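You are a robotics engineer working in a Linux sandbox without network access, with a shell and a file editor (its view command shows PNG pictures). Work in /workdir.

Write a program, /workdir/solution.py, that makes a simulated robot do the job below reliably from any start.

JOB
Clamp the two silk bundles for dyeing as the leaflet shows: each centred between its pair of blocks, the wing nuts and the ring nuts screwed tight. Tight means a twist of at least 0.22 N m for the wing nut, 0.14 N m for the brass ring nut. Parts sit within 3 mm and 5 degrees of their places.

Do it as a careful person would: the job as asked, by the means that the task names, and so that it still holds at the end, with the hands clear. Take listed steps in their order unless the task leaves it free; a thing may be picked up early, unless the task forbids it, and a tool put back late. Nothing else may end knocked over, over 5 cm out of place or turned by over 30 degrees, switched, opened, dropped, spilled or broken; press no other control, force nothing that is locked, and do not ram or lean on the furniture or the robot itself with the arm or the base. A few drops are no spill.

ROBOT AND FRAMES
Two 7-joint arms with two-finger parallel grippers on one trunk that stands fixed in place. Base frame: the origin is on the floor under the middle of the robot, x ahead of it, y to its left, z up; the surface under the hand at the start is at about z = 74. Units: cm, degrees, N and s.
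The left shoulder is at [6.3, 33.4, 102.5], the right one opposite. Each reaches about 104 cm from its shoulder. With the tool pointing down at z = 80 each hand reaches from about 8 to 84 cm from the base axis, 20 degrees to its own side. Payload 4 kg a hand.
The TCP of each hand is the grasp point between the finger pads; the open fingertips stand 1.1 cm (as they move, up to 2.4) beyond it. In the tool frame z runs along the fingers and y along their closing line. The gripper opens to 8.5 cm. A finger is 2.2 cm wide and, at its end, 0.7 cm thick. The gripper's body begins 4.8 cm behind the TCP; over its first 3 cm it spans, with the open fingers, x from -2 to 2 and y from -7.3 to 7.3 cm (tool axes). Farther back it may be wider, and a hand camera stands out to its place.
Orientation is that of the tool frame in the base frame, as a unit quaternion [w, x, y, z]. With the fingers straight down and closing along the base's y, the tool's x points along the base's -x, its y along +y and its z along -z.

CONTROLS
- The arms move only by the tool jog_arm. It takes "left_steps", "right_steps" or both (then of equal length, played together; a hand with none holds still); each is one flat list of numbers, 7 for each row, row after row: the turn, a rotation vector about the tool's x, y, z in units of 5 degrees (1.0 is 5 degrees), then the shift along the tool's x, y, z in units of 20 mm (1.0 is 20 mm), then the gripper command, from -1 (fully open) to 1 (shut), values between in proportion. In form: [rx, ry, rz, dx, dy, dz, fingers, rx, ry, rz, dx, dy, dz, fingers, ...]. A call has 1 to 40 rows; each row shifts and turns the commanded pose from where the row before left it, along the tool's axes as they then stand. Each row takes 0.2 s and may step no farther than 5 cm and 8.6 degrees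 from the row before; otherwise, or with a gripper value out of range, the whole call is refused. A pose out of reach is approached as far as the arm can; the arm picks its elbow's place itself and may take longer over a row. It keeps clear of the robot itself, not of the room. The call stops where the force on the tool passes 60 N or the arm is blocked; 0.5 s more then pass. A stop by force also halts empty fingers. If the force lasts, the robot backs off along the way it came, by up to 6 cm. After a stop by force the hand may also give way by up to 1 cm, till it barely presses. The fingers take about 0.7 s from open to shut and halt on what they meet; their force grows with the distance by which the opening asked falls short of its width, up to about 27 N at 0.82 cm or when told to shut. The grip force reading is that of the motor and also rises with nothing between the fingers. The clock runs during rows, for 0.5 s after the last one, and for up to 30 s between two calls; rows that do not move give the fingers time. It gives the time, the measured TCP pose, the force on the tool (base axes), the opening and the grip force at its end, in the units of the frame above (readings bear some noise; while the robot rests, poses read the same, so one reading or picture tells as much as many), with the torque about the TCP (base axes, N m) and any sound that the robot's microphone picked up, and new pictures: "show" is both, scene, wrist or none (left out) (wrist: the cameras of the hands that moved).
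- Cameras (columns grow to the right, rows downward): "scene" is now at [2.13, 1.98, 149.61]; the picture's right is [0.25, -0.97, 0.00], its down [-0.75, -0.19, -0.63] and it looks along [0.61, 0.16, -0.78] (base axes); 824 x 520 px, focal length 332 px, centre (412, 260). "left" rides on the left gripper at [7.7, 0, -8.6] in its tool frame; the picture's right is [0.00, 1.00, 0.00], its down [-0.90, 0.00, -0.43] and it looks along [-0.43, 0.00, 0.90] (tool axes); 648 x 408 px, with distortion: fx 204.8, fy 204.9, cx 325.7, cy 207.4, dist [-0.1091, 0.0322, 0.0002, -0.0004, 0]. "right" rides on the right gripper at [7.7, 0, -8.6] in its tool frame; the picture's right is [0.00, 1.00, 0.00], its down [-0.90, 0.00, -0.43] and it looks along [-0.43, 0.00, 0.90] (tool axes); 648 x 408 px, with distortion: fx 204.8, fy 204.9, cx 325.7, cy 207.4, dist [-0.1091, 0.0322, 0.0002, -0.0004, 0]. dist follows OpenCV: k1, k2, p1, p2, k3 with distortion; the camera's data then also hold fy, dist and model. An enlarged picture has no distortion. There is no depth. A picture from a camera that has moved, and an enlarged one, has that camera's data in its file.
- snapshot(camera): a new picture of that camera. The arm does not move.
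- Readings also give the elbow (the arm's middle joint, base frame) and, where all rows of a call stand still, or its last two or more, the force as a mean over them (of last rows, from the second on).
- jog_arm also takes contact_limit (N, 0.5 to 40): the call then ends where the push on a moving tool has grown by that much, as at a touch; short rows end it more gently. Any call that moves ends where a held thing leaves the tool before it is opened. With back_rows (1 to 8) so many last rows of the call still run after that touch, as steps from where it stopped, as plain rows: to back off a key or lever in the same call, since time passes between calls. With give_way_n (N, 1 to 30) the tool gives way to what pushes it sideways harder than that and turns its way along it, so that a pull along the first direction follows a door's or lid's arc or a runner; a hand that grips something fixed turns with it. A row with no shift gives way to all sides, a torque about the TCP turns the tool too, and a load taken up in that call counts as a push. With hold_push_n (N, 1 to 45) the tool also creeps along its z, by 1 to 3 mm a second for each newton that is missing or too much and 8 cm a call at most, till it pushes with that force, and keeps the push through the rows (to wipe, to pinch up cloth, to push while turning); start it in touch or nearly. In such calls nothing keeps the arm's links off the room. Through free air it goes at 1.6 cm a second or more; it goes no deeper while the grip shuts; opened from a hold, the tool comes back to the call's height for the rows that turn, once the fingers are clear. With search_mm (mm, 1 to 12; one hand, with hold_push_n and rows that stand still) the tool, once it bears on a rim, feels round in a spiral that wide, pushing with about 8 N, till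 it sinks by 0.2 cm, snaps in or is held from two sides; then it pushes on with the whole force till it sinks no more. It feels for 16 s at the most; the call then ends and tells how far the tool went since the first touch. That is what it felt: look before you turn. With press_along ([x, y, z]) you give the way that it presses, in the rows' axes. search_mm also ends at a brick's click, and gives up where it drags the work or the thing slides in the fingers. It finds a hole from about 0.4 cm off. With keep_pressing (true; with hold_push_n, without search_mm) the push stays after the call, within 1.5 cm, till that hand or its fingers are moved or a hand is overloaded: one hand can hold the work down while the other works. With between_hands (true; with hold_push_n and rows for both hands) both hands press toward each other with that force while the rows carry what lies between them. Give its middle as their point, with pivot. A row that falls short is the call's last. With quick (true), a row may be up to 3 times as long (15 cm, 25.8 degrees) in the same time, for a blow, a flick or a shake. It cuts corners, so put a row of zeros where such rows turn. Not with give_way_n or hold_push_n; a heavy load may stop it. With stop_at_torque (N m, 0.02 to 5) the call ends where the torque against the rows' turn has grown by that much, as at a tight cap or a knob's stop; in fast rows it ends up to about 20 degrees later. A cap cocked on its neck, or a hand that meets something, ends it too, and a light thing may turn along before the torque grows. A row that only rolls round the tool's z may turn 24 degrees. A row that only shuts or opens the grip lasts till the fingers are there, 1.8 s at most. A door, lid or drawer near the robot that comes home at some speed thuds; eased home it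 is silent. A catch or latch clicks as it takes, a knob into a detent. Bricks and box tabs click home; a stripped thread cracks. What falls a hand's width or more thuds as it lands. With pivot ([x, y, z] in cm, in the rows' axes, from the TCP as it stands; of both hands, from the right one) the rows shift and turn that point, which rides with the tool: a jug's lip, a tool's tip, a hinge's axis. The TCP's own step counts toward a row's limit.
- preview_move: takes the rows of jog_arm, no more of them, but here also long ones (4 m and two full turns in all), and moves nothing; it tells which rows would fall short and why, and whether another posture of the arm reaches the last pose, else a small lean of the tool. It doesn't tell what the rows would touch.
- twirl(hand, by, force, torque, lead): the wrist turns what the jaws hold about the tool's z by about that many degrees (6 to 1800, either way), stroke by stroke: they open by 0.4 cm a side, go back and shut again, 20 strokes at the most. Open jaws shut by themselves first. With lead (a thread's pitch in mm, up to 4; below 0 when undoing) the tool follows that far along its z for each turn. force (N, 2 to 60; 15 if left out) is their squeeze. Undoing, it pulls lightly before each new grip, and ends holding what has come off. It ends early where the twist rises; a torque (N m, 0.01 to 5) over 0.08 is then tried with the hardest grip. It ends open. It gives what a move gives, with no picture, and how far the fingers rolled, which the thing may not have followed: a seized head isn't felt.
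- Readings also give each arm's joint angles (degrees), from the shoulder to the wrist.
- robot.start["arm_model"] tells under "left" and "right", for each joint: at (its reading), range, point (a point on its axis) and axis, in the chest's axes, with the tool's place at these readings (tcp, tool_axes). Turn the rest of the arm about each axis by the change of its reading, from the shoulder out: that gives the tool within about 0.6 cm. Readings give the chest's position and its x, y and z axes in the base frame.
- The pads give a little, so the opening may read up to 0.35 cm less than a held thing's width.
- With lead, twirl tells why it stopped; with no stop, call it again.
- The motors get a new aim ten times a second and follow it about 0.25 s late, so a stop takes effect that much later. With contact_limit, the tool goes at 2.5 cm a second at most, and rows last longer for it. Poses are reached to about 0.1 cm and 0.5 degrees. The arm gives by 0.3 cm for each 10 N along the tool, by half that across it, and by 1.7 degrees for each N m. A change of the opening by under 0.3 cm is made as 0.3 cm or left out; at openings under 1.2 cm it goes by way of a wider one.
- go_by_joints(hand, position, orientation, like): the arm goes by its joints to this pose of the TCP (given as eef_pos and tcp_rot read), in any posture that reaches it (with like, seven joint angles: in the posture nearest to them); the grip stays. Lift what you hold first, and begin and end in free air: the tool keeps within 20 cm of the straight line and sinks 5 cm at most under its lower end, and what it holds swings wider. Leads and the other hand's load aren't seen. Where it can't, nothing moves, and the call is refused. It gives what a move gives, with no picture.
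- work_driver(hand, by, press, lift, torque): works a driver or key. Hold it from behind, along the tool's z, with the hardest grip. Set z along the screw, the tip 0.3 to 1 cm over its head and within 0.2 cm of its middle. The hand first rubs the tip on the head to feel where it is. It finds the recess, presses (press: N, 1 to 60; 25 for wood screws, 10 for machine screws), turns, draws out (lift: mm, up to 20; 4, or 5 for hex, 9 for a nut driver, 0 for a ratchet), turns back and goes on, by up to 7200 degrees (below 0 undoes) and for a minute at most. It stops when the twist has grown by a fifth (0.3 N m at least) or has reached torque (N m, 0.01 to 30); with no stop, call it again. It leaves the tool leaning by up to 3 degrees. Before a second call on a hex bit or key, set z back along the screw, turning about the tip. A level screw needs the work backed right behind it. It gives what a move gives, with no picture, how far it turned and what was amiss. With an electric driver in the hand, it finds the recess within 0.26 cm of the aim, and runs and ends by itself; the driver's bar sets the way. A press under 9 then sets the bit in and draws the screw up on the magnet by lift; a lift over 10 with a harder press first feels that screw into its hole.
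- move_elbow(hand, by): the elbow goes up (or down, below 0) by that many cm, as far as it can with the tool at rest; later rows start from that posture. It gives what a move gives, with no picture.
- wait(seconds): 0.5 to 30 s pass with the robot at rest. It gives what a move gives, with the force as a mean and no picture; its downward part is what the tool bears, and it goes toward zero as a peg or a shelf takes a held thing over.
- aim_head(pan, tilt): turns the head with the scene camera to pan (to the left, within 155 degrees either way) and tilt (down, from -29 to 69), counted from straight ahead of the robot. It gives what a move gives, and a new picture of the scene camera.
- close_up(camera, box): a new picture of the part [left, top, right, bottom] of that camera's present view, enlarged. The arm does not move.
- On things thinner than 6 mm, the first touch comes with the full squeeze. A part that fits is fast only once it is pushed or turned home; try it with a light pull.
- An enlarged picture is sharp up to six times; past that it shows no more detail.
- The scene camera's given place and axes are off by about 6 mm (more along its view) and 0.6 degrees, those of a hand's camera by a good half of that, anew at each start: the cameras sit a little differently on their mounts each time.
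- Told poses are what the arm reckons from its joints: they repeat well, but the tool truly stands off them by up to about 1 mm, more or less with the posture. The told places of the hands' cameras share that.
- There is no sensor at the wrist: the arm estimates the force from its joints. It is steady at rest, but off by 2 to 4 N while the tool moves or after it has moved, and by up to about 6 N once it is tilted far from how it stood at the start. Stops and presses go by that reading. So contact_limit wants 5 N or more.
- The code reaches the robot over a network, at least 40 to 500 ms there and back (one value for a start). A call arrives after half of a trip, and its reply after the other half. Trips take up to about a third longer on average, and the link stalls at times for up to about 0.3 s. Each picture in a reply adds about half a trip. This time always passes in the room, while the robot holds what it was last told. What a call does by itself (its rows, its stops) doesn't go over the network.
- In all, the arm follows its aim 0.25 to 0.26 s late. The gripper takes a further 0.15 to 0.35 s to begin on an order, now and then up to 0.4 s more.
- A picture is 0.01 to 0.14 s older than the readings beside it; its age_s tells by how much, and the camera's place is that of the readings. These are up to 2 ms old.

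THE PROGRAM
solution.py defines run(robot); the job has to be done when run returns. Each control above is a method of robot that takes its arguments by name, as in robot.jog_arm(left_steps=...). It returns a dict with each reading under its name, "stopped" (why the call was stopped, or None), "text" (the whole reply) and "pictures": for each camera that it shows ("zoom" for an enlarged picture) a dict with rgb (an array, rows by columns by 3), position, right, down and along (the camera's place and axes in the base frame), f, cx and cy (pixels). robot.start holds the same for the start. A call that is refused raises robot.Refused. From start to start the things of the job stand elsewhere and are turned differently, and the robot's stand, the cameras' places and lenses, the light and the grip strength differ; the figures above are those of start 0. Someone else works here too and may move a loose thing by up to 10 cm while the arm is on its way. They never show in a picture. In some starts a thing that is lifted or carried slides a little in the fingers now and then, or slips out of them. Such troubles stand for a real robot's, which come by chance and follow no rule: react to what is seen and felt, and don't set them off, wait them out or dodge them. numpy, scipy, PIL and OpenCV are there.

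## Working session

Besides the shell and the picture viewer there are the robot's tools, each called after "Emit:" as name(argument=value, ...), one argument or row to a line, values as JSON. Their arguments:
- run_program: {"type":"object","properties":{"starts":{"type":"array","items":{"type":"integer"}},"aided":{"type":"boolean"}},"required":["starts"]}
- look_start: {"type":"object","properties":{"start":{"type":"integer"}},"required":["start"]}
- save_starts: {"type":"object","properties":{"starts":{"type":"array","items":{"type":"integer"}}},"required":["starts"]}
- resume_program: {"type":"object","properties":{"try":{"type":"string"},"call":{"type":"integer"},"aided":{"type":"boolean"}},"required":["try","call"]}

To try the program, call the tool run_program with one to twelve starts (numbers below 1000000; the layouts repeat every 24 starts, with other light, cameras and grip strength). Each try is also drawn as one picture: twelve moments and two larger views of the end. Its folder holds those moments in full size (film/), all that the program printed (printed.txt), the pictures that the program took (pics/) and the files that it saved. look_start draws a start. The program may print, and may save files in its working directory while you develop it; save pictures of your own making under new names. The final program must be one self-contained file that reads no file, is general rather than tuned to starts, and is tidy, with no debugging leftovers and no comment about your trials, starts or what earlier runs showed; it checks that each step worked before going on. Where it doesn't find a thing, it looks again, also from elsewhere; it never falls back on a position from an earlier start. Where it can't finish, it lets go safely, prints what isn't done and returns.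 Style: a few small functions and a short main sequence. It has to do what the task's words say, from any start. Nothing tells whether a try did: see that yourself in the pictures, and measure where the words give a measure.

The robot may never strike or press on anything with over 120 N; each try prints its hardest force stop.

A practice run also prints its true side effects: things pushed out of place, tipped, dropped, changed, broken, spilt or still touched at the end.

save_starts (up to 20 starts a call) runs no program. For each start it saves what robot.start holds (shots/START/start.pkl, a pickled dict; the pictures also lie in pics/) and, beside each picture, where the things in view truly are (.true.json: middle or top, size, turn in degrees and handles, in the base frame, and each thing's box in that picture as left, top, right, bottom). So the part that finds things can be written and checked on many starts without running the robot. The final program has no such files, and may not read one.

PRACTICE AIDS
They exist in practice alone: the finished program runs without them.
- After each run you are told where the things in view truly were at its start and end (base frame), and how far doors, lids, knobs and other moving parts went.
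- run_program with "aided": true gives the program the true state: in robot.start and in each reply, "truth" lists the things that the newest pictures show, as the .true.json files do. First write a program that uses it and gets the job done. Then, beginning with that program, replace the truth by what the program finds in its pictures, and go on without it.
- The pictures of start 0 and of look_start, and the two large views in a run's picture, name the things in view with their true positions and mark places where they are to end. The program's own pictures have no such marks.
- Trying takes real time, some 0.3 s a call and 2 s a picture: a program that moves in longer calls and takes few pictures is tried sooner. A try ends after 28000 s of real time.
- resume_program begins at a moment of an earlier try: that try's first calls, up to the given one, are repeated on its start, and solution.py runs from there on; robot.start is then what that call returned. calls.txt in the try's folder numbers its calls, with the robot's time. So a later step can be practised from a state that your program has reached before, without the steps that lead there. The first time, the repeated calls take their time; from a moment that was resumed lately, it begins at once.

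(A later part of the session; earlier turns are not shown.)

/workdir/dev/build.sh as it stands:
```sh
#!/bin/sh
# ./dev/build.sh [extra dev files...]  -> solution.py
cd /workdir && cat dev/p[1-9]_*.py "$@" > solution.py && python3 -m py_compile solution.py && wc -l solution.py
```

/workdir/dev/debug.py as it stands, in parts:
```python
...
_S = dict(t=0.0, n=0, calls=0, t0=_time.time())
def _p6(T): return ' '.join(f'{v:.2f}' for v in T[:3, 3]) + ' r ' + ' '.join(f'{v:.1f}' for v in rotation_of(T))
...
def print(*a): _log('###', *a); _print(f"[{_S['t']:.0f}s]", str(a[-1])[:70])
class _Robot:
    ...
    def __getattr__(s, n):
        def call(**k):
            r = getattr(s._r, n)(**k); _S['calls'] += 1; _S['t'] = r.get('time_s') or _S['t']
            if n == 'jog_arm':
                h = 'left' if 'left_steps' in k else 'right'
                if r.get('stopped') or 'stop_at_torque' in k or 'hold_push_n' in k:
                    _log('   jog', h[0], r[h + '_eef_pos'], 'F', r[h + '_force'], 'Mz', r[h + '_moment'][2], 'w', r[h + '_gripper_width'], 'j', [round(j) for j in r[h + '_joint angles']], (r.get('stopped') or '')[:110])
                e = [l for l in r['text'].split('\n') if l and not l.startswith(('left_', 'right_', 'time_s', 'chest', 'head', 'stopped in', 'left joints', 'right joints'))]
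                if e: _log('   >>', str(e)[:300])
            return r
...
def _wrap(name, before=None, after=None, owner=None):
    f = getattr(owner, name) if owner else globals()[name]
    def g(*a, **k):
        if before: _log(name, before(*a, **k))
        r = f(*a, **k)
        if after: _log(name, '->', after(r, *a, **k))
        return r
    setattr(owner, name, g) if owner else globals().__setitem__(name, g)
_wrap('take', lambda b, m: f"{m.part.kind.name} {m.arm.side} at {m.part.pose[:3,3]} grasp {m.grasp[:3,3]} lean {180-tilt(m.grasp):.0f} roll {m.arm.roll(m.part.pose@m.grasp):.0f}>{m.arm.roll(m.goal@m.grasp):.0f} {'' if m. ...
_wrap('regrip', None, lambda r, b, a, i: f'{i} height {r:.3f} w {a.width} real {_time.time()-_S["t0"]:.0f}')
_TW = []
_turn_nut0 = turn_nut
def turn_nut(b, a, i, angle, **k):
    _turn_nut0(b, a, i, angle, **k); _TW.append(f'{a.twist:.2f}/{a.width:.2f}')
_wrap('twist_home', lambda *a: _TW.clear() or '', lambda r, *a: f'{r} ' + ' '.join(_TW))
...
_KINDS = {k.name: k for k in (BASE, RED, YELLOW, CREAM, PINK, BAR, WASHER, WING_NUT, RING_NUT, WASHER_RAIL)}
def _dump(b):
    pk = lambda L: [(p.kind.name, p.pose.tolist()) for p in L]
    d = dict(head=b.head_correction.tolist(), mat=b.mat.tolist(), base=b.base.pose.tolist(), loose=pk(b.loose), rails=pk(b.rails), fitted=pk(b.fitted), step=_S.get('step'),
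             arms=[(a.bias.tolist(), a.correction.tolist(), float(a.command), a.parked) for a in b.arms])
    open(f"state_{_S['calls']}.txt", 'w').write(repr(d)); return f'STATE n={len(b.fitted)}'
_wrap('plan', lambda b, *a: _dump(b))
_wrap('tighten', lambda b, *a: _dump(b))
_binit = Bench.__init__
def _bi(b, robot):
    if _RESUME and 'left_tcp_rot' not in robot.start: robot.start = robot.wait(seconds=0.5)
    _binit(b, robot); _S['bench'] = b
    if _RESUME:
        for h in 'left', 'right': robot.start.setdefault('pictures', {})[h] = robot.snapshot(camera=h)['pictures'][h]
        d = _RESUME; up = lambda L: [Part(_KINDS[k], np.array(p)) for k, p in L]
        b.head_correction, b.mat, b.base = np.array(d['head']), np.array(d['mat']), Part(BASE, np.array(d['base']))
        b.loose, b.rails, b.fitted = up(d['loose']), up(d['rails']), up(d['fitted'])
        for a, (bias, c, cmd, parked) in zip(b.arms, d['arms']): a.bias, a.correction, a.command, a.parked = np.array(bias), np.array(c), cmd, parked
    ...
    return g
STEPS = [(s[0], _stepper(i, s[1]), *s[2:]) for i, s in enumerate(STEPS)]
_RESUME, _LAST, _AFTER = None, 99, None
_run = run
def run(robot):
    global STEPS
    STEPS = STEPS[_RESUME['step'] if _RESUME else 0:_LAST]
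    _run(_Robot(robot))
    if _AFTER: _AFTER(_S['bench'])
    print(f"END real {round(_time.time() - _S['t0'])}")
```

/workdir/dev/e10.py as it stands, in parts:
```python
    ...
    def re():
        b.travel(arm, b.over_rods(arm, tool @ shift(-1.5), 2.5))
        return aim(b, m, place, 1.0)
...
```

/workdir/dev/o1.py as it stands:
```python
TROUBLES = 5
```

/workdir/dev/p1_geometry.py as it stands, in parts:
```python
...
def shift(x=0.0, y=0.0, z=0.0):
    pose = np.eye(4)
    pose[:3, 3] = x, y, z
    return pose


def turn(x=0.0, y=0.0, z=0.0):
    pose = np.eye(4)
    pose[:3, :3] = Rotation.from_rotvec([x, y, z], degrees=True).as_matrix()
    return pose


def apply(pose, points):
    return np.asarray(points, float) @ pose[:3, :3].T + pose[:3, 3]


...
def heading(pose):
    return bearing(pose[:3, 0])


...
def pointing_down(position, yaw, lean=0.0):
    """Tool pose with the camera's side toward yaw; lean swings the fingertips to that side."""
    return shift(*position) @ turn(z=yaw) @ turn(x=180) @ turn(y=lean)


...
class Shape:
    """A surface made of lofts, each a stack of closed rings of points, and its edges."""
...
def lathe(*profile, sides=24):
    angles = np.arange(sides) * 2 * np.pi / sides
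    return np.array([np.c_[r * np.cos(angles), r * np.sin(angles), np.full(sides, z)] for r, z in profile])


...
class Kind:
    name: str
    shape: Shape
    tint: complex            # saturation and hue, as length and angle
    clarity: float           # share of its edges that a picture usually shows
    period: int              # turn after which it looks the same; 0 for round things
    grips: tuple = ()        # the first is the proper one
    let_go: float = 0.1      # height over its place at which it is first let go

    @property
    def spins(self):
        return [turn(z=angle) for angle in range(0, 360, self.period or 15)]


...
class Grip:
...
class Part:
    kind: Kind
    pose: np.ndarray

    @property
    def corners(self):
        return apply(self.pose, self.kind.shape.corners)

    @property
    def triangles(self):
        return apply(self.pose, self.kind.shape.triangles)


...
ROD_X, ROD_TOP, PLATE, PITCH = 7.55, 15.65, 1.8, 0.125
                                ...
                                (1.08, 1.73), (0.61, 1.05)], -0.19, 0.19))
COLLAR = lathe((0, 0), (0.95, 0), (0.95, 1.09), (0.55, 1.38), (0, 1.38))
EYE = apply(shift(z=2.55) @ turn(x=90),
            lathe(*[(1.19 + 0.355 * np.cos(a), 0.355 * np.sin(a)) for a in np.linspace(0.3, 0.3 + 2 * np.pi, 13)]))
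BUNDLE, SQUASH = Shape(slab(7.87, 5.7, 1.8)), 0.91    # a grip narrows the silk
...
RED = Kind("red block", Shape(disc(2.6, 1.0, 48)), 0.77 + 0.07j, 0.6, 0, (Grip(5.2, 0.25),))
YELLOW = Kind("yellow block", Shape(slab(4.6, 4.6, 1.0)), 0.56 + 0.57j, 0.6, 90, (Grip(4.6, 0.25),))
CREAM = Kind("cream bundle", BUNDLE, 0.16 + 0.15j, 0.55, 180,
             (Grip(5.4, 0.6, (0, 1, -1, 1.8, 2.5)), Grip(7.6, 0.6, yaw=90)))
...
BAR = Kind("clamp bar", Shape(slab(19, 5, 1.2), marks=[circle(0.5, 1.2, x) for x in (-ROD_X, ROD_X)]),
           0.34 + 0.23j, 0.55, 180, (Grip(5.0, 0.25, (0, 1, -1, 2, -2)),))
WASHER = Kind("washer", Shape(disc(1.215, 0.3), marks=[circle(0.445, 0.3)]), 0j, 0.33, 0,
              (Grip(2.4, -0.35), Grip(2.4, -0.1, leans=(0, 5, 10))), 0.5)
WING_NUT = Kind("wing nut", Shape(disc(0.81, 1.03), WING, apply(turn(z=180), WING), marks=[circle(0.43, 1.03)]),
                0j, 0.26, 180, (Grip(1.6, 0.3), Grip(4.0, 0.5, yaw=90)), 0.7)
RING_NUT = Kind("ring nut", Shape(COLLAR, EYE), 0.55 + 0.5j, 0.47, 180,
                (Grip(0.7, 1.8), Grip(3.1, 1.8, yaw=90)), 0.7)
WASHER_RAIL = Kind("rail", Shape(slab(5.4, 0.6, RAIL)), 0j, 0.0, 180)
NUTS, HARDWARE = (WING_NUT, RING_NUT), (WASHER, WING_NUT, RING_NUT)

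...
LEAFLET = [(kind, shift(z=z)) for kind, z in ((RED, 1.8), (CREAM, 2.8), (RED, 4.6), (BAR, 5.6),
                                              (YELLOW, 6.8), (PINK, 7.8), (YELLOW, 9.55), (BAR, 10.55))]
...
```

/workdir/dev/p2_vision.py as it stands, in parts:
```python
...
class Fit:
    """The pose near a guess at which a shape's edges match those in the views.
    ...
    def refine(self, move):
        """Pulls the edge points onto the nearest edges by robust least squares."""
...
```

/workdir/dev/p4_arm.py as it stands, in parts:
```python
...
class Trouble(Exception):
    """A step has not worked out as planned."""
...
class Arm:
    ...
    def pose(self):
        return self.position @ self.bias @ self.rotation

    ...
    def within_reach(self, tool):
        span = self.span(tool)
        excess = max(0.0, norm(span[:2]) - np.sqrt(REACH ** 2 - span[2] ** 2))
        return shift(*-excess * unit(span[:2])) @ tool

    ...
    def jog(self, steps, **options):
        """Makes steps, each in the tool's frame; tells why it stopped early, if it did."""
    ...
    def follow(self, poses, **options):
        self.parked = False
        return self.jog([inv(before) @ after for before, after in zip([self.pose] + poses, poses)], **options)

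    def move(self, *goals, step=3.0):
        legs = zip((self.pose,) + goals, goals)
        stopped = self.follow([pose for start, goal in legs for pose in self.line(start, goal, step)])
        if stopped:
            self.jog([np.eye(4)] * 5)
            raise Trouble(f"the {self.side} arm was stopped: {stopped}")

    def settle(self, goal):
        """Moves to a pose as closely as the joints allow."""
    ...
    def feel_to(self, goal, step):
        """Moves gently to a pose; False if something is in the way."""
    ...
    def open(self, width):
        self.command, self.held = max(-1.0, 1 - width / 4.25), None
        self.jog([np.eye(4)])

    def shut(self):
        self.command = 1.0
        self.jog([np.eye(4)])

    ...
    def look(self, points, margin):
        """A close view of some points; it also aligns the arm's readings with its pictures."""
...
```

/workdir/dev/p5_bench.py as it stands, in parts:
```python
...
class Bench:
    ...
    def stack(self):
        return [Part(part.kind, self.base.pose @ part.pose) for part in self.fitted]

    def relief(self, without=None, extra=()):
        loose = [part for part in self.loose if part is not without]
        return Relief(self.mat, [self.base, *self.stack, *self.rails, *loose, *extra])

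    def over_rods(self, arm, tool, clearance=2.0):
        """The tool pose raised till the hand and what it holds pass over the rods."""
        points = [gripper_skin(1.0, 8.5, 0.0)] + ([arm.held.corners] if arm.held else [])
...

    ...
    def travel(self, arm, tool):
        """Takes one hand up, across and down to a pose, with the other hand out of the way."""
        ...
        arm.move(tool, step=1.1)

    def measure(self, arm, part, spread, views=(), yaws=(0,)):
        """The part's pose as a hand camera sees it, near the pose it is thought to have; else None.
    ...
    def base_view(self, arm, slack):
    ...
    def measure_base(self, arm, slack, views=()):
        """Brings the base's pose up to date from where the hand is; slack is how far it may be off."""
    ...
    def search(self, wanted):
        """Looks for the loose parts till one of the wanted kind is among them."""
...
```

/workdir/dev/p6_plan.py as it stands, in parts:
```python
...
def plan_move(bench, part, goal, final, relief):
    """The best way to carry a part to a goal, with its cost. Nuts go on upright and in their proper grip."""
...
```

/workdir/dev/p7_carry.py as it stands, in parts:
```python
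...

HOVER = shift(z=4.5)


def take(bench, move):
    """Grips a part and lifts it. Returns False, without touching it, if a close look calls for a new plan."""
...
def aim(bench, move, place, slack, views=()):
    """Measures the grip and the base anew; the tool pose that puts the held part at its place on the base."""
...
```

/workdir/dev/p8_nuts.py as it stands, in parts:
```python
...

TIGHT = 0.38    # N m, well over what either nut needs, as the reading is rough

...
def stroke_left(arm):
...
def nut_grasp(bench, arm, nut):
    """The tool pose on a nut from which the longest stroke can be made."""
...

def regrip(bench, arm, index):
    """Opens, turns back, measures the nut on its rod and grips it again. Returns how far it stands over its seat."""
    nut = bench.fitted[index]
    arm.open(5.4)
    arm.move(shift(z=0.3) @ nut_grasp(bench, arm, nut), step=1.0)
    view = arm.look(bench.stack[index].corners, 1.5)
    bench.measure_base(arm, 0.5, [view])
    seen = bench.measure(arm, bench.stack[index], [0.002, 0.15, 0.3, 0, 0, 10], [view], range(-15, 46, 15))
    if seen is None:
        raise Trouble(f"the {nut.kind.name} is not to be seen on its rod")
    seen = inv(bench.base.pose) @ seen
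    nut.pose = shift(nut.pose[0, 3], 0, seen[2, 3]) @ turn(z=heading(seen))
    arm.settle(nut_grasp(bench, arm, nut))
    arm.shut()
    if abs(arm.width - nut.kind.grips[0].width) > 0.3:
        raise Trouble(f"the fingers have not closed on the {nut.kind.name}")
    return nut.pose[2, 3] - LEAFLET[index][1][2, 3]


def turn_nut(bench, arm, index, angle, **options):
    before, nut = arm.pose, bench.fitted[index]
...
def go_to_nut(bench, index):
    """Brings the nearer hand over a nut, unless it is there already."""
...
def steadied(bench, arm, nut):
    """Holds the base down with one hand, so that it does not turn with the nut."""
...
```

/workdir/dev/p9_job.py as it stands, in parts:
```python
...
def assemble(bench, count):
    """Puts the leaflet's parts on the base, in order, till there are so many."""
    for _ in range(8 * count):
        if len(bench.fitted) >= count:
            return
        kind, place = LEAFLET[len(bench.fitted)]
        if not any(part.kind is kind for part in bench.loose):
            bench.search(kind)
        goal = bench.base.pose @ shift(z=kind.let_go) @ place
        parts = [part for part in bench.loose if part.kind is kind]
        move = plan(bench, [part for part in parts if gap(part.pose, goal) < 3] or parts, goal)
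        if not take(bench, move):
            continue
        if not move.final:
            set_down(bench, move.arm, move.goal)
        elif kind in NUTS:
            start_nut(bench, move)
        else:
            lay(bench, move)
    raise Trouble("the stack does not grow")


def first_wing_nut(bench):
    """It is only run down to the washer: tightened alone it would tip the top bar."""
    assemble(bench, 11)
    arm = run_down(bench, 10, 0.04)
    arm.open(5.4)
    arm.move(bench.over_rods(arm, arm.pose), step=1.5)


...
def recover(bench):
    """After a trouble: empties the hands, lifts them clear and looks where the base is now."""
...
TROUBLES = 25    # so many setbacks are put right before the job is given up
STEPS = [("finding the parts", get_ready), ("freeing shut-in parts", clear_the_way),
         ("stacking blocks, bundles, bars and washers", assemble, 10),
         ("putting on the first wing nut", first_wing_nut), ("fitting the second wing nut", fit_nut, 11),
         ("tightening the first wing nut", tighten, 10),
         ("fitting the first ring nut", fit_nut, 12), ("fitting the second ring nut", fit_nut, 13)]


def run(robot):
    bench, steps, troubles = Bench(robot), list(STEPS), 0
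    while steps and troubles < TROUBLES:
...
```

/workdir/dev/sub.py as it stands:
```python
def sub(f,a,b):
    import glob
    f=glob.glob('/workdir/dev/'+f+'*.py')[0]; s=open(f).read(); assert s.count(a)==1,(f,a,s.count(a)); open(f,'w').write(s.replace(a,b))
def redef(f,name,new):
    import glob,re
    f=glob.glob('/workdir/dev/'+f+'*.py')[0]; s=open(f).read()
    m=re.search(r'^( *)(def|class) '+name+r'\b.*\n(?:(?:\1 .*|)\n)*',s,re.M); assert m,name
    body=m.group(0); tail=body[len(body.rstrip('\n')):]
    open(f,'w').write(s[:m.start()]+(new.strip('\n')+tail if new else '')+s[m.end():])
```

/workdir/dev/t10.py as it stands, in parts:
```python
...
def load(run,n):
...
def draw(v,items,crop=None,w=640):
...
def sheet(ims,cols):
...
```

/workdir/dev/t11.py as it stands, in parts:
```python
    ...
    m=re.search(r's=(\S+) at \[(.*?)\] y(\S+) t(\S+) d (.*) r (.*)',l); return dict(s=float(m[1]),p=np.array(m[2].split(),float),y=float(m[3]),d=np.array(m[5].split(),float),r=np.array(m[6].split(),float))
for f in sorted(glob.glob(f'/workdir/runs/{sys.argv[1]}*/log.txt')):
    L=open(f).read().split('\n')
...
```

```bash
cd /workdir; grep -H "### Trouble" runs/*/log.txt | sed 's/runs\///; s/\/log.txt//' | cut -c1-140
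```

```text
015_start100:[178s c109] ### Trouble: the red block is not where it was
015_start113:[493s c287] ### Trouble: neither hand can get at the washer
015_start113:[500s c289] ### Trouble: neither hand can get at the washer
015_start113:[507s c291] ### Trouble: neither hand can get at the washer
015_start113:[512s c293] ### Trouble: neither hand can get at the washer
015_start113:[518s c295] ### Trouble: neither hand can get at the washer
016_start100:[748s c482] ### Trouble: the wing nut is not where it was
016_start100:[781s c499] ### Trouble: the fingers have not closed on the wing nut
016_start100:[995s c617] ### Trouble: there is no room to steady the base
016_start100:[1012s c634] ### Trouble: there is no room to steady the base
016_start100:[1026s c647] ### Trouble: there is no room to steady the base
016_start100:[1043s c664] ### Trouble: there is no room to steady the base
016_start113:[484s c278] ### Trouble: the clamp bar has slipped out of the fingers
016_start113:[884s c494] ### Trouble: the fingers have not closed on the wing nut
016_start113:[906s c508] ### Trouble: the fingers have not closed on the wing nut
016_start113:[1141s c621] ### Trouble: there is no room to steady the base
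016_start113:[1158s c635] ### Trouble: there is no room to steady the base
016_start113:[1175s c648] ### Trouble: there is no room to steady the base
016_start31:[334s c220] ### Trouble: the yellow block is not where it was
016_start31:[895s c549] ### Trouble: there is no room to steady the base
016_start31:[909s c563] ### Trouble: there is no room to steady the base
016_start31:[925s c580] ### Trouble: there is no room to steady the base
016_start31:[940s c596] ### Trouble: there is no room to steady the base
016_start31:[953s c609] ### Trouble: there is no room to steady the base
016_start46:[283s c187] ### Trouble: the yellow block has slipped out of the fingers
016_start46:[388s c266] ### Trouble: the left hand does not get to its place
016_start46:[433s c298] ### Trouble: the left hand does not get to its place
016_start46:[476s c328] ### Trouble: the left hand does not get to its place
016_start46:[527s c365] ### Trouble: the left hand does not get to its place
016_start46:[572s c397] ### Trouble: the left hand does not get to its place
018_start31:[1130s c175] ### Trouble: the wing nut is not to be seen on its rod
018_start31:[1166s c196] ### Trouble: the wing nut is not to be seen on its rod
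018_start31:[1202s c217] ### Trouble: the wing nut is not to be seen on its rod
021_start246:[459s c294] ### Trouble: the fingers have not closed on the yellow block
021_start246:[470s c300] ### Trouble: the yellow block is not where it was
021_start248:[95s c38] ### Trouble: the red block has slipped out of the fingers
021_start248:[145s c69] ### Trouble: the left hand does not get to its place
021_start248:[204s c105] ### Trouble: the left hand does not get to its place
021_start248:[260s c137] ### Trouble: the left hand does not get to its place
021_start248:[317s c171] ### Trouble: the left hand does not get to its place
021_start249:[109s c61] ### Trouble: the cream bundle has slid too far in the fingers
021_start249:[131s c72] ### Trouble: the cream bundle is not where it was
021_start250:[831s c465] ### Trouble: neither hand can get at the wing nut
021_start250:[835s c467] ### Trouble: neither hand can get at the wing nut
021_start250:[838s c469] ### Trouble: neither hand can get at the wing nut
021_start250:[841s c471] ### Trouble: neither hand can get at the wing nut
021_start250:[844s c473] ### Trouble: neither hand can get at the wing nut
021_start251:[124s c62] ### Trouble: the cream bundle has slid too far in the fingers
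021_start251:[267s c145] ### Trouble: the clamp bar has slipped out of the fingers
021_start253:[264s c151] ### Trouble: the fingers have not closed on the yellow block
021_start253:[274s c157] ### Trouble: the yellow block is not where it was
021_start253:[1534s c884] ### Trouble: the ring nut is not to be seen on its rod
021_start253:[1547s c894] ### Trouble: the ring nut is not to be seen on its rod
021_start253:[1560s c904] ### Trouble: the ring nut is not to be seen on its rod
```

```bash
cd /workdir; cat > dev/t12.py <<'E'
import re,glob,sys
for f in sorted(glob.glob(f'/workdir/runs/{sys.argv[1]}*/log.txt')):
    H={}; i=None
    for l in open(f):
        m=re.search(r'regrip -> (\d+) height (\S+)',l)
        if m: i=m[1]; H.setdefault(i,[]).append(str(round(float(m[2])*100)))
        m=re.search(r'twist_home -> (\w+) (.*)',l)
        if m: H[i][-1]+=('T%d'%len(m[2].split()) if m[1]=='True' else 's')
    for i in H: print(f.split('/')[3][9:],i,' '.join(H[i]))
E
python3 dev/t12.py 021
```

```text
241 10 62 55 49 44 36 31 24 17 10 4 -1 -1T4
241 11 63 57 50 44 37 32 26 20 22s 12s 8T13
241 12 67 59 49 47 47 38 26 25 12 13s 8s -4s 4T3
241 13 95 77 75 67 66 56 46 44 38 31 30 18 18T6
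243 10 57 52 45 39 32 26 20 15 7 1 2T4
243 11 63 58 52 44 38 33 25 20 20s 13s 8T15
243 12 63 52 54 48 43 27 22 20s 3s 36s 7s -6s -12T5
243 13 70 78 62 58 63 49 43 40 28 20 15s 27s 21T14
244 10 58 52 45 39 33 27 19 13 6 1 2T5
244 11 63 57 50 44 37 32 25 18 20s 12s 6T18
244 12 70 60 56 48 39 34 28 22 22s 11s 11s -3s -3T5
244 13 93 84 80 72 67 64 57 51 43 36 34 19 24T15
246 10 58 52 45 40 32 26 19 13 7 0 1T4
246 11 62 57 50 45 37 32 25 20 20s 12s 8T17
246 12 64 61 50 44 41 36 29 16 16s 1s -2s -6s -13T4
246 13 73 68 63 57 51 45 37 38 22 28s 32s 24s 18T14
249 10 62 56 49 43 36 31 24 18 10 6 -1 0T4
249 11 62 57 50 44 38 31 25 20 20s 13s 6T19
249 12 61 60 50 46 29 29 20 33s 27s 28s 12s 8s 2T14
249 13 86 78 74 70 59 61 53 42 41 36 30 12 16T16
250 10 62 56 49 43 36 30 23 18 11 6 -1
251 10 58 52 45 39 32 26 19 14 7 1 2s -7s -13T10
251 11 64 57 50 45 38 32 26 20 21s 13s 6s 0s -4s -13s -18T6
251 12 68 64 57 50 40 26 28 16 12s 5s 0s -4s -10T5
251 13 76 57 61 50 53 45 34 32 29 16 24s 17s 8T16
253 10 62 56 49 42 36 31 23 18 11 6 -2 0T4
253 11 63 58 52 44 38 33 26 21 20s 13s 8T11
253 12 71 60 57 49 43 39 29 23 22s 24s 19T11
255 10 61 56 48 43 36 30 23 18 10 4 -1 -2T4
255 11 62 57 50 44 37 31 24 20 19s 12s 8T13
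255 12 67 62 55 51 44 28 26 16 12s 10s 0s 0s -5T4
255 13 80 76 70 63 56 53 42 41 37 27 21 20s 2T5
```

```bash
cd /workdir; cat > /tmp/a.py <<'E'
exec(open('/workdir/dev/t10.py').read())
import re
items=[]
for f in sorted(glob.glob('/workdir/runs/021*/log.txt')):
    L=open(f).read().split('\n'); run=f.split('/')[3]
    for i,l in enumerate(L):
        if 'take ring' in l:
            m=re.search(r'fit(\d+) ring',L[i+1]); 
            bs=[x for x in L[i:i+16] if ' base s=' in x]
            if m and bs and 'RELAY' not in l:
                z=float(re.search(r'at \[(.*?)\]',bs[0])[1].split()[2]); items.append((run,int(m[1]),z))
print(items)
ims=[]
for run,n,z in items[:18:2]:
    d=load(run,n); v=d['views'][0]
    ims.append(draw(v,[(RING_NUT.shape,d['pose'],d['cover'])],apply(d['pose'],RING_NUT.shape.corners),560))
sheet(ims,3); pickle.dump(items,open('/tmp/ringitems.pkl','wb'))
E
python3 /tmp/a.py; python3 dev/t11.py 021 ring
```

```text
[('021_start241', 252, 74.86), ('021_start241', 336, 74.83), ('021_start243', 252, 74.82), ('021_start243', 340, 74.84), ('021_start244', 246, 74.85), ('021_start244', 334, 74.77), ('021_start246', 260, 74.86), ('021_start246', 348, 74.85), ('021_start249', 265, 74.77), ('021_start249', 349, 74.79), ('021_start251', 289, 74.8), ('021_start251', 378, 74.82), ('021_start253', 255, 74.69), ('021_start253', 327, 74.72), ('021_start255', 258, 74.83), ('021_start255', 342, 74.84)]
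241 r takez-basez 0.21 held [-0.01  0.01 -0.02] [-0.04 -0.07] F [-1.9, -0.4, 5.5] basemove [-0.02  0.    0.04] -0.1 0.674
241 r takez-basez 0.23 held [ 0.07  0.01 -0.02] [ 0.01 -0.12] F [0.1, 3.7, 5.0] basemove [0.01 0.03 0.08] -0.1 0.951
243 r takez-basez 0.16 held [-0.05 -0.02 -0.03] [-0.23 -0.36] F [-0.5, -2.2, 3.5] basemove [-0.05  0.   -0.02] 0.0 0.632
243 l takez-basez 0.17 held [-0.08  0.02 -0.15] [-0.03 -0.08] F [-2.4, 0.7, 7.1] basemove [ 0.02 -0.04  0.  ] 0.1 0.705
244 r takez-basez 0.18 held [-0.11 -0.02 -0.08] [-0.32 -0.44] F [-1.9, -2.1, 4.1] basemove [ 0.04 -0.02  0.  ] 0.2 0.695
244 l takez-basez 0.28 held [ 0.03  0.01 -0.1 ] [ 0.01 -0.13] F [-1.5, 1.6, 6.5] basemove [-0.02  0.09  0.01] 0.0 0.933
246 r takez-basez 0.24 held [-0.03 -0.01 -0.07] [-0.25 -0.45] F [-1.1, 1.8, 4.1] basemove [ 0.   -0.02 -0.01] 0.2 0.639
246 l takez-basez 0.16 held [-0.12 -0.01 -0.1 ] [-0.12 -0.1 ] F [-2.2, 1.3, 6.2] basemove [0.04 0.11 0.  ] 0.0 0.729
249 l takez-basez 0.25 held [-0.03  0.01 -0.03] [-0.02 -0.03] F [-3.5, -2.1, 7.4] basemove [-0.01 -0.01  0.14] 0.0 0.614
249 l takez-basez 0.20 held [0.01 0.   0.05] [-0.01  0.02] F [-4.6, 1.2, 6.0] basemove [-0.01  0.06  0.03] 0.2 0.859
251 r takez-basez 0.24 held [ 0.58  0.06 -0.06] [ 0.35 -1.6 ] F [-5.3, -1.7, 6.7] basemove [ 0.02 -0.04  0.05] 0.0 0.684
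251 l takez-basez 0.28 held [-0.09  0.01 -0.2 ] [-0.09 -0.21] F [1.1, 0.4, 4.6] basemove [-0.01 -0.04  0.03] 0.0 0.761
253 l takez-basez 0.16 held [ 0.05 -0.    0.08] [0.04 0.08] F [-0.4, -0.9, 5.1] basemove [-0.06  0.09  0.11] 0.1 0.706
253 l takez-basez 0.09 held [-0.14  0.02 -0.15] [-0.19 -0.23] F [-3.1, -0.8, 4.3] basemove [-0.26  0.37 -0.1 ] -2.0 
255 r takez-basez 0.17 held [-0.02  0.   -0.02] [-0.05 -0.05] F [-2.4, -2.8, 4.3] basemove [ 0.01 -0.02  0.03] -0.1 0.671
255 r takez-basez 0.24 held [-0.06 -0.   -0.13] [-0.07 -0.15] F [1.1, 4.4, 4.3] basemove [ 0.   -0.04 -0.02] 0.1 0.805
```

View /tmp/m.png

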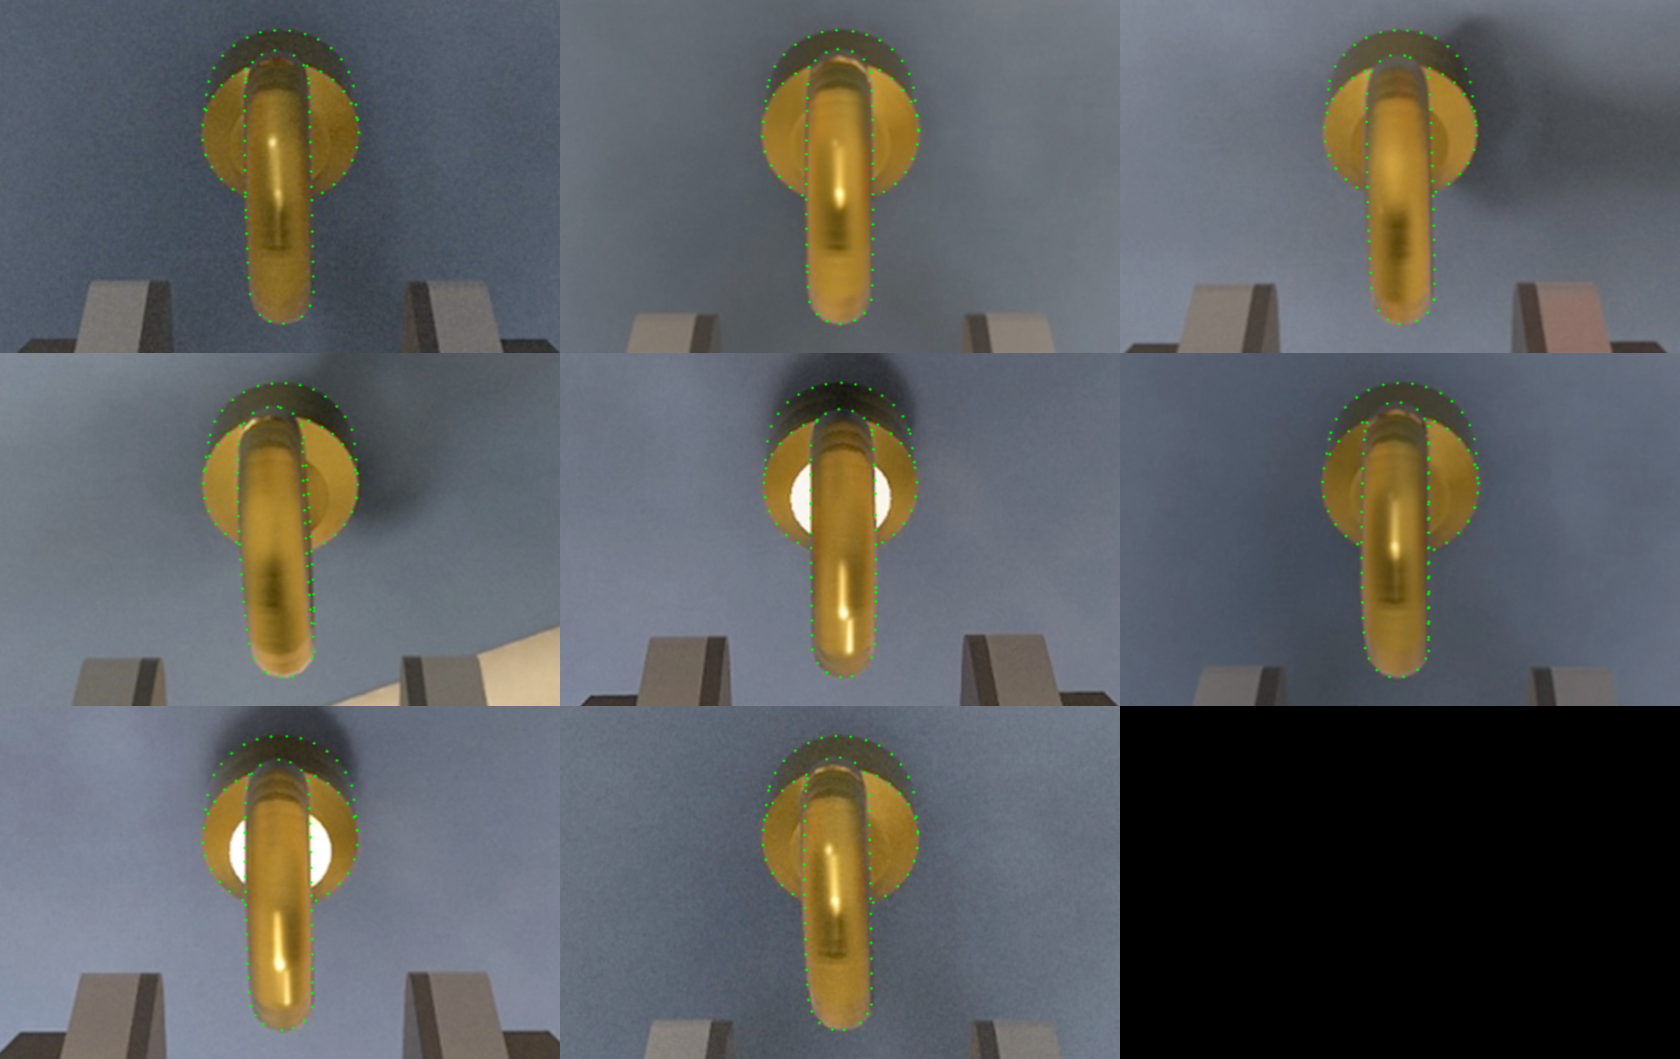

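```bash
cd /workdir; cat > /tmp/a.py <<'E'
exec(open('/workdir/dev/t10.py').read())
import re
from scipy.optimize import minimize
items=pickle.load(open('/tmp/ringitems.pkl','rb'))
def shape(p):
    rc,hc,ze,R,r=p
    return Shape(lathe((0, 0), (rc, 0), (rc, hc), (0.58, hc+0.3), (0, hc+0.3)),apply(shift(z=ze) @ turn(x=90),lathe(*[(R + r * np.cos(a), r * np.sin(a)) for a in np.linspace(0.3, 0.3 + 2 * np.pi, 13)])))
D=[]
for run,n,z in items[::2]:
    d=load(run,n); eye=d['views'][0].pose[:3,3]; p=d['pose'][:3,3]; q=eye+(p-eye)*(z-eye[2])/(p[2]-eye[2])
    D.append((d,shift(*q)@turn(z=heading(d['pose']))))
def score(p):
    s=shape(p); t=0
    for d,g in D:
        f=Fit.__new__(Fit); f.views,f.shape,f.cover,f.spread=d['views'],s,(),np.array([.5,.5,0.001,.01,.01,5]); f.frame=shift(*g[:3,3]); f.local=inv(f.frame)@g
        t+=f.refine(np.zeros(6))[0]
    return t/len(D)
p=np.array([0.95,1.09,2.55,1.19,0.355]); print(score(p)); p*=1.012; best=score(p); print(best)
for st in .02,.01:
  for i in range(5):
    for sg in 1,-1:
        while True:
            q=p.copy(); q[i]+=sg*st*(.5 if i in(0,4) else 1); s=score(q)
            if s>best: best,p=s,q
            else: break
  print(best,p.round(3).tolist())
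print([t for t in json.load(open(glob.glob('/workdir/shots/0/pics/*scene.true.json')[0])).get('things',[]) if 'ring' in t['name']] if isinstance(json.load(open(glob.glob('/workdir/shots/0/pics/*scene.true.json')[0])),dict) else [t for t in json.load(open(glob.glob('/workdir/shots/0/pics/*scene.true.json')[0])) if 'nut' in t['name']])
E
time python3 /tmp/a.py
```

```text
0.5257123226570296
0.5435724633752178
0.5540990670346506 [0.961, 1.123, 2.541, 1.204, 0.359]
0.5597138278681393 [0.961, 1.113, 2.541, 1.214, 0.359]
[{'name': 'brass ring nut', 'centre': [56.0, -10.5, 77.0], 'size': [3.3, 1.9, 4.2], 'yaw': 90.0, 'tilt': 0, 'foot_top_z': [74.9, 79.1], 'box': [504, 284, 516, 296]}, {'name': 'brass ring nut', 'centre': [50.5, -10.5, 77.0], 'size': [3.3, 1.9, 4.2], 'yaw': 90.0, 'tilt': 0, 'foot_top_z': [74.9, 79.1], 'box': [502, 301, 515, 314]}]
real	0m6.163s
user	0m9.213s
sys	0m2.674s
```

```bash
cd /workdir; mkdir -p dev/bak1; cp dev/p*.py dev/debug.py dev/bak1/; cat > /tmp/e.py <<'E'
exec(open('/workdir/dev/sub.py').read())
sub('p1','lathe((0, 0), (0.95, 0), (0.95, 1.09), (0.55, 1.38), (0, 1.38))','lathe((0, 0), (0.96, 0), (0.96, 1.11), (0.58, 1.41), (0, 1.41))')
sub('p1','(1.19 + 0.355 * np.cos(a), 0.355 * np.sin(a))','(1.21 + 0.36 * np.cos(a), 0.36 * np.sin(a))')
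sub('p1','''first let go

    @property''','''first let go
    tight: float = 0.0       # the least twist for a nut, N m

    @property''')
sub('p1','Grip(4.0, 0.5, yaw=90)), 0.7)','Grip(4.0, 0.5, yaw=90)), 0.7, 0.22)')
sub('p1','Grip(3.1, 1.8, yaw=90)), 0.7)','Grip(3.1, 1.8, yaw=90)), 0.7, 0.14)')
sub('p1','''    pose: np.ndarray

    @property
    def corners''','''    pose: np.ndarray
    screwed: float = 0.0     # how far a nut has been turned on its rod

    @property
    def corners''')
sub('p7','HOVER = shift(z=4.5)\n','''HOVER = shift(z=4.5)
SIDESTEPS = [shift(x, y) for x, y in ((0, 0), (0.12, 0), (-0.12, 0), (0, 0.12), (0, -0.12), (0.24, 0), (-0.24, 0))]
''')
redef('p7','bring','''
def approach(bench, move, place):
    """Carries the held part over its place, checking base and grip by eye; the tool pose that puts it there."""
    arm, kind = move.arm, move.part.kind
    tool, views = bench.base.pose @ place @ move.grasp, []
    if kind is BAR:
        bench.travel(arm, bench.over_rods(arm, tool @ shift(y=-6), 2.5))
        views.append(bench.base_view(arm, 1.0))
    aside = shift(-1.5 * (kind in HARDWARE), 6 * (kind is BAR))
    bench.travel(arm, bench.over_rods(arm, tool @ aside, 2.5))
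    tool = aim(bench, move, place, 1.0, views)
    arm.move(bench.over_rods(arm, tool, 2.0 if kind in ON_RODS else 1.0))
    if kind in ON_RODS:
        return tool
    if not arm.feel_to(shift(z=2) @ tool, 0.5):
        raise Trouble("the hand meets something over the stack")
    return aim(bench, move, place, 0.4)


def bring(bench, move):
    """Carries the held part down to its place in the clamp. If it catches on a rod's tip, it is aimed anew."""
    arm, kind, place = move.arm, move.part.kind, inv(bench.base.pose) @ move.goal
    rise = ROD_TOP + 0.5 - place[2, 3] if kind in ON_RODS else 0.6
    for sidestep in SIDESTEPS if kind in ON_RODS else SIDESTEPS[:1]:
        tool, up = approach(bench, move, place) @ sidestep, bench.base.pose[:3, 2]
        arm.settle(shift(*rise * up) @ tool)
        if arm.feel_to(shift(*max(0.0, rise - 1.5) * up) @ tool, 0.15) and arm.feel_to(tool, 0.4):
            return place
    raise Trouble(f"the {kind.name} does not go down to its place")
''')
sub('p1','NUTS, HARDWARE = (WING_NUT, RING_NUT), (WASHER, WING_NUT, RING_NUT)','''NUTS = WING_NUT, RING_NUT
HARDWARE = WASHER, *NUTS
ON_RODS = BAR, *HARDWARE''')
sub('p8','TIGHT = 0.38    # N m, well over what either nut needs, as the reading is rough','WIDE = 5.4    # an opening at which the fingers can turn round either nut')
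redef('p8','screw','''
def screw(bench, arm, nut, angle, **options):
    """Turns the hand clockwise about the nut in its fingers, sinking with the thread."""
    start = arm.pose
    axis = shift(*apply(start, (inv(start) @ bench.base.pose @ nut.pose)[:3, 3] * [1, 0, 1]))
    arm.follow([axis @ shift(z=-PITCH * a / 360) @ turn(z=-a) @ inv(axis) @ start
                for a in np.linspace(0, angle, int(angle / 8) + 3)[1:]], **options)
    nut.pose = nut.pose @ shift(z=-PITCH * angle / 360) @ turn(z=heading(arm.pose) - heading(start))
    nut.screwed += angle
''')
redef('p8','start_nut','''
def height(bench, index):
    """How far a nut stands over its seat."""
    return (bench.fitted[index].pose - LEAFLET[index][1])[2, 3]


def touch(arm, tool):
    """Lowers the hand toward a pose till it bears lightly; how high it then stands."""
    arm.move(shift(z=0.6 + (tool - arm.pose)[2, 3]) @ arm.pose, step=0.4)
    arm.settle(shift(z=0.6) @ tool)
    arm.jog([np.eye(4)] * 8, hold_push_n=6)
    return arm.pose[2, 3]


def feel_for_rod(bench, move):
    """Sets the held ring nut beside its aim, then at and round it, till the rod's tip enters its blind hole."""
    arm, place = move.arm, inv(bench.base.pose) @ move.goal
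    for side in 1, -1, 1:
        tool = approach(bench, move, place)
        rim = touch(arm, tool @ shift(y=0.35 * side))
        if any(0.08 < rim - touch(arm, tool @ sidestep) < 0.35 for sidestep in SIDESTEPS):
            return place
    raise Trouble("the ring nut does not go onto its rod")


def start_nut(bench, move):
    """Sets the held nut on its rod and gives it its first turn, with a light push."""
    arm, kind = move.arm, move.part.kind
    nut = Part(kind, (feel_for_rod if kind is RING_NUT else bring)(bench, move))
    bench.base.pose = shift(*(arm.pose @ arm.held.pose - bench.base.pose @ nut.pose)[:2, 3]) @ bench.base.pose
    bench.fitted.append(nut)
    arm.held = None
    screw(bench, arm, nut, max(stroke_left(arm), 10.0), hold_push_n=6)
''')
redef('p8','regrip','''
def regrip(bench, arm, index):
    """Opens, turns back, measures the nut on its rod and grips it again."""
    nut = bench.fitted[index]
    arm.open(WIDE)
    arm.move(shift(z=0.3) @ nut_grasp(bench, arm, nut), step=1.0)
    view = arm.look(bench.stack[index].corners, 1.5)
    bench.measure_base(arm, 0.5, [view])
    seen = bench.measure(arm, bench.stack[index], [0.002, 0.15, 0.3, 0, 0, 10], [view], range(-15, 46, 15))
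    if seen is None:
        if nut.screwed < 270:
            bench.fitted.remove(nut)
        raise Trouble(f"the {nut.kind.name} is not to be seen on its rod")
    seen = inv(bench.base.pose) @ seen
    nut.pose = shift(nut.pose[0, 3], 0, seen[2, 3]) @ turn(z=heading(seen))
    arm.settle(nut_grasp(bench, arm, nut))
    arm.shut()
    if abs(arm.width - nut.kind.grips[0].width) > 0.3:
        raise Trouble(f"the fingers have not closed on the {nut.kind.name}")
''')
redef('p8','turn_nut','')
sub('p8','''    arm.open(5.4)
    bench.travel''','''    arm.open(WIDE)
    bench.travel''')
redef('p8','run_down','''
def run_down(bench, index):
    """Screws a nut down, half a turn at a time, till by eye or by the count of turns it is near its seat."""
    arm, nut = go_to_nut(bench, index), bench.fitted[index]
    while min(height(bench, index), nut.kind.let_go - PITCH * nut.screwed / 360) > 0.13:
        regrip(bench, arm, index)
        push = {"hold_push_n": 6} if height(bench, index) > nut.kind.let_go - 0.08 else {}
        screw(bench, arm, nut, stroke_left(arm), **push)
    arm.open(WIDE)
''')
redef('p8','twist_home','''
def twist_home(bench, arm, nut):
    """One stroke in small steps; tells whether the nut has stood firm against its full twist.

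    The twist reading is rough, so the hand goes on till the seated nut begins to pry the fingers apart.
    That takes well over the twist asked for, and also limits it.
    """
    least = arm.twist
    while stroke_left(arm) > 0:
        screw(bench, arm, nut, 10)
        least = min(least, arm.twist)
        if arm.width > nut.kind.grips[0].width + 0.15:
            return arm.twist - least > nut.kind.tight
    return False
''')
redef('p8','tighten','''
def tighten(bench, index, lowest=-np.inf):
    """Screws a nut on, with the base steadied, till it is tight or down to a height; tells whether it is tight."""
    arm, nut = go_to_nut(bench, index), bench.fitted[index]
    with steadied(bench, bench.other(arm), bench.stack[index]):
        try:
            for _ in range(14):
                regrip(bench, arm, index)
                tight = twist_home(bench, arm, nut)
                if tight or height(bench, index) < lowest:
                    break
            else:
                raise Trouble(f"the {nut.kind.name} does not come tight")
        finally:
            arm.open(WIDE)
    arm.move(bench.over_rods(arm, shift(z=3) @ arm.pose), step=1.5)
    if tight and height(bench, index) > 0.4:
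        raise Trouble(f"the {nut.kind.name} sticks above its seat")
    return tight


def tighten_evenly(bench, index, other):
    """Tightens the two wing nuts by turns, so that the top bar stays level, till both stand firm."""
    was_tight = False
    for _ in range(10):
        tight = tighten(bench, index, height(bench, other) - 0.06)
        if tight and was_tight:
            return
        index, other, was_tight = other, index, tight
    raise Trouble("the wing nuts do not come tight")
''')
redef('p9','first_wing_nut','')
redef('p9','fit_nut','''
def put_on_nut(bench, index):
    assemble(bench, index + 1)
    run_down(bench, index)
''')
s=open('/workdir/dev/p9_job.py').read(); i=s.index('STEPS = ['); j=s.index('def run(')
open('/workdir/dev/p9_job.py','w').write(s[:i]+'''STEPS = [("finding the parts", get_ready), ("freeing shut-in parts", clear_the_way),
         ("stacking blocks, bundles, bars and washers", assemble, 10),
         ("putting on the first wing nut", put_on_nut, 10), ("putting on the second wing nut", put_on_nut, 11),
         ("tightening the wing nuts", tighten_evenly, 11, 10),
         ("putting on the first ring nut", put_on_nut, 12), ("tightening the first ring nut", tighten, 12),
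         ("putting on the second ring nut", put_on_nut, 13), ("tightening the second ring nut", tighten, 13)]


'''+s[j:])
sub('debug',"f'{i} height {r:.3f} w","f'{i} height {height(b,i):.3f} screwed {b.fitted[i].screwed:.0f} w")
sub('debug','''_turn_nut0 = turn_nut
def turn_nut(b, a, i, angle, **k):
    _turn_nut0(''','''_screw0 = screw
def screw(b, a, i, angle, **k):
    _screw0(''')
sub('debug',"_wrap('tighten', lambda b, *a: _dump(b))","_wrap('tighten', lambda b, *a: _dump(b))\n_wrap('touch', None, lambda r, a, t: _p6(inv(t) @ a.pose) + f' z {r:.3f}')")
sub('debug',"[(p.kind.name, p.pose.tolist()) for p in L]","[(p.kind.name, p.pose.tolist(), float(p.screwed)) for p in L]")
sub('debug',"[Part(_KINDS[k], np.array(p)) for k, p in L]","[Part(_KINDS[k], np.array(p), *r) for k, p, *r in L]")
sub('t9',"[Part(_KINDS[k], np.array(p)) for k, p in L]","[Part(_KINDS[k], np.array(p), *r) for k, p, *r in L]")
E
python3 /tmp/e.py; dev/build.sh; grep -H "STATE" runs/021_start253/log.txt runs/021_start251/log.txt | grep -E "n=1[0-3]" | cut -c1-80; grep -o "'step': [0-9]*" runs/021_start251/state_*.txt | tail -12
```

```text
1353 solution.py
runs/021_start253/log.txt:[585s c361] plan STATE n=10
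runs/021_start253/log.txt:[593s c365] plan STATE n=10
runs/021_start253/log.txt:[832s c484] plan STATE n=11
runs/021_start253/log.txt:[1009s c573] tighten STATE n=12
runs/021_start253/log.txt:[1181s c682] plan STATE n=12
runs/021_start253/log.txt:[1367s c774] tighten STATE n=13
runs/021_start253/log.txt:[1496s c859] plan STATE n=13
runs/021_start251/log.txt:[607s c357] plan STATE n=10
runs/021_start251/log.txt:[856s c482] plan STATE n=11
runs/021_start251/log.txt:[1059s c580] tighten STATE n=12
runs/021_start251/log.txt:[1509s c863] plan STATE n=12
runs/021_start251/log.txt:[1722s c969] tighten STATE n=13
runs/021_start251/log.txt:[1937s c1101] plan STATE n=13
runs/021_start251/log.txt:[1977s c1125] plan STATE n=13
runs/021_start251/state_242.txt:'step': 2
runs/021_start251/state_275.txt:'step': 2
runs/021_start251/state_304.txt:'step': 2
runs/021_start251/state_333.txt:'step': 2
runs/021_start251/state_357.txt:'step': 3
runs/021_start251/state_47.txt:'step': 2
runs/021_start251/state_482.txt:'step': 4
runs/021_start251/state_580.txt:'step': 4
runs/021_start251/state_69.txt:'step': 2
runs/021_start251/state_863.txt:'step': 6
runs/021_start251/state_96.txt:'step': 2
runs/021_start251/state_969.txt:'step': 6
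```

```bash
cd /workdir; cat > /tmp/e.py <<'E'
exec(open('/workdir/dev/sub.py').read())
sub('p8',"    bench.base.pose = shift(*(arm.pose @ arm.held.pose - bench.base.pose @ nut.pose)[:2, 3]) @ bench.base.pose\n","")
sub('debug',"_S['t'] = r.get('time_s') or _S['t']","_S['t'] = r.get('time_s') or _S['t']; _S['truth'] = r.get('truth') or _S.get('truth')")
E
python3 /tmp/e.py; cat > dev/e11.py <<'E'
_LAST = 1
def _pack(v): return (cv2.imencode('.jpg', v.rgb, [1, 97])[1], v.f, v.centre, v.pose, [c.astype(np.float32) for c in v.cover])
def _AFTER(b):
    rnd = np.random.default_rng(int(b.base.pose[1, 3] * 100) % 1000); n = 0
    todo = [p for p in b.loose if p.kind in HARDWARE] + [next(p for p in b.loose if p.kind is k) for k in (RED, YELLOW, CREAM, BAR)]
    for part in todo:
        try:
            for _ in range(3):
                cost, m = plan_move(b, part, part.pose, False, b.relief(part))
                if cost == np.inf: raise Trouble('no plan')
                if take(b, m): break
            else: continue
            arm = m.arm
            arm.move(b.over_rods(arm, arm.pose))
            f = rnd.uniform(0.2, 1.0)
            goal = arm.within_reach(shift(*(f * (b.base.pose - arm.pose)[:2, 3] + rnd.uniform(-3, 3, 2))) @ arm.pose)
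            arm.move(goal); arm.open(8.5); arm.jog([np.eye(4)] * 5)
            middle = np.r_[arm.pose[:2, 3], b.mat[2, 3]]; views = []; truth = []
            for y in -7, 7:
                b.travel(arm, arm.within_reach(pointing_down(middle + [-5, y, ROD_TOP + 5], 0, 22)))
                views.append(_pack(arm.look(middle[None], 13))); truth += _S['truth']
            _dump(b); n += 1
            _pickle.dump(dict(kind=part.kind.name, views=views, middle=middle, truth=truth, state=_S['calls']), open(f'f9{n:02d}.pkl', 'wb'))
        except Trouble as t:
            print(t); recover(b)
E
dev/build.sh dev/debug.py dev/o1.py dev/e11.py
```

```text
1468 solution.py
```

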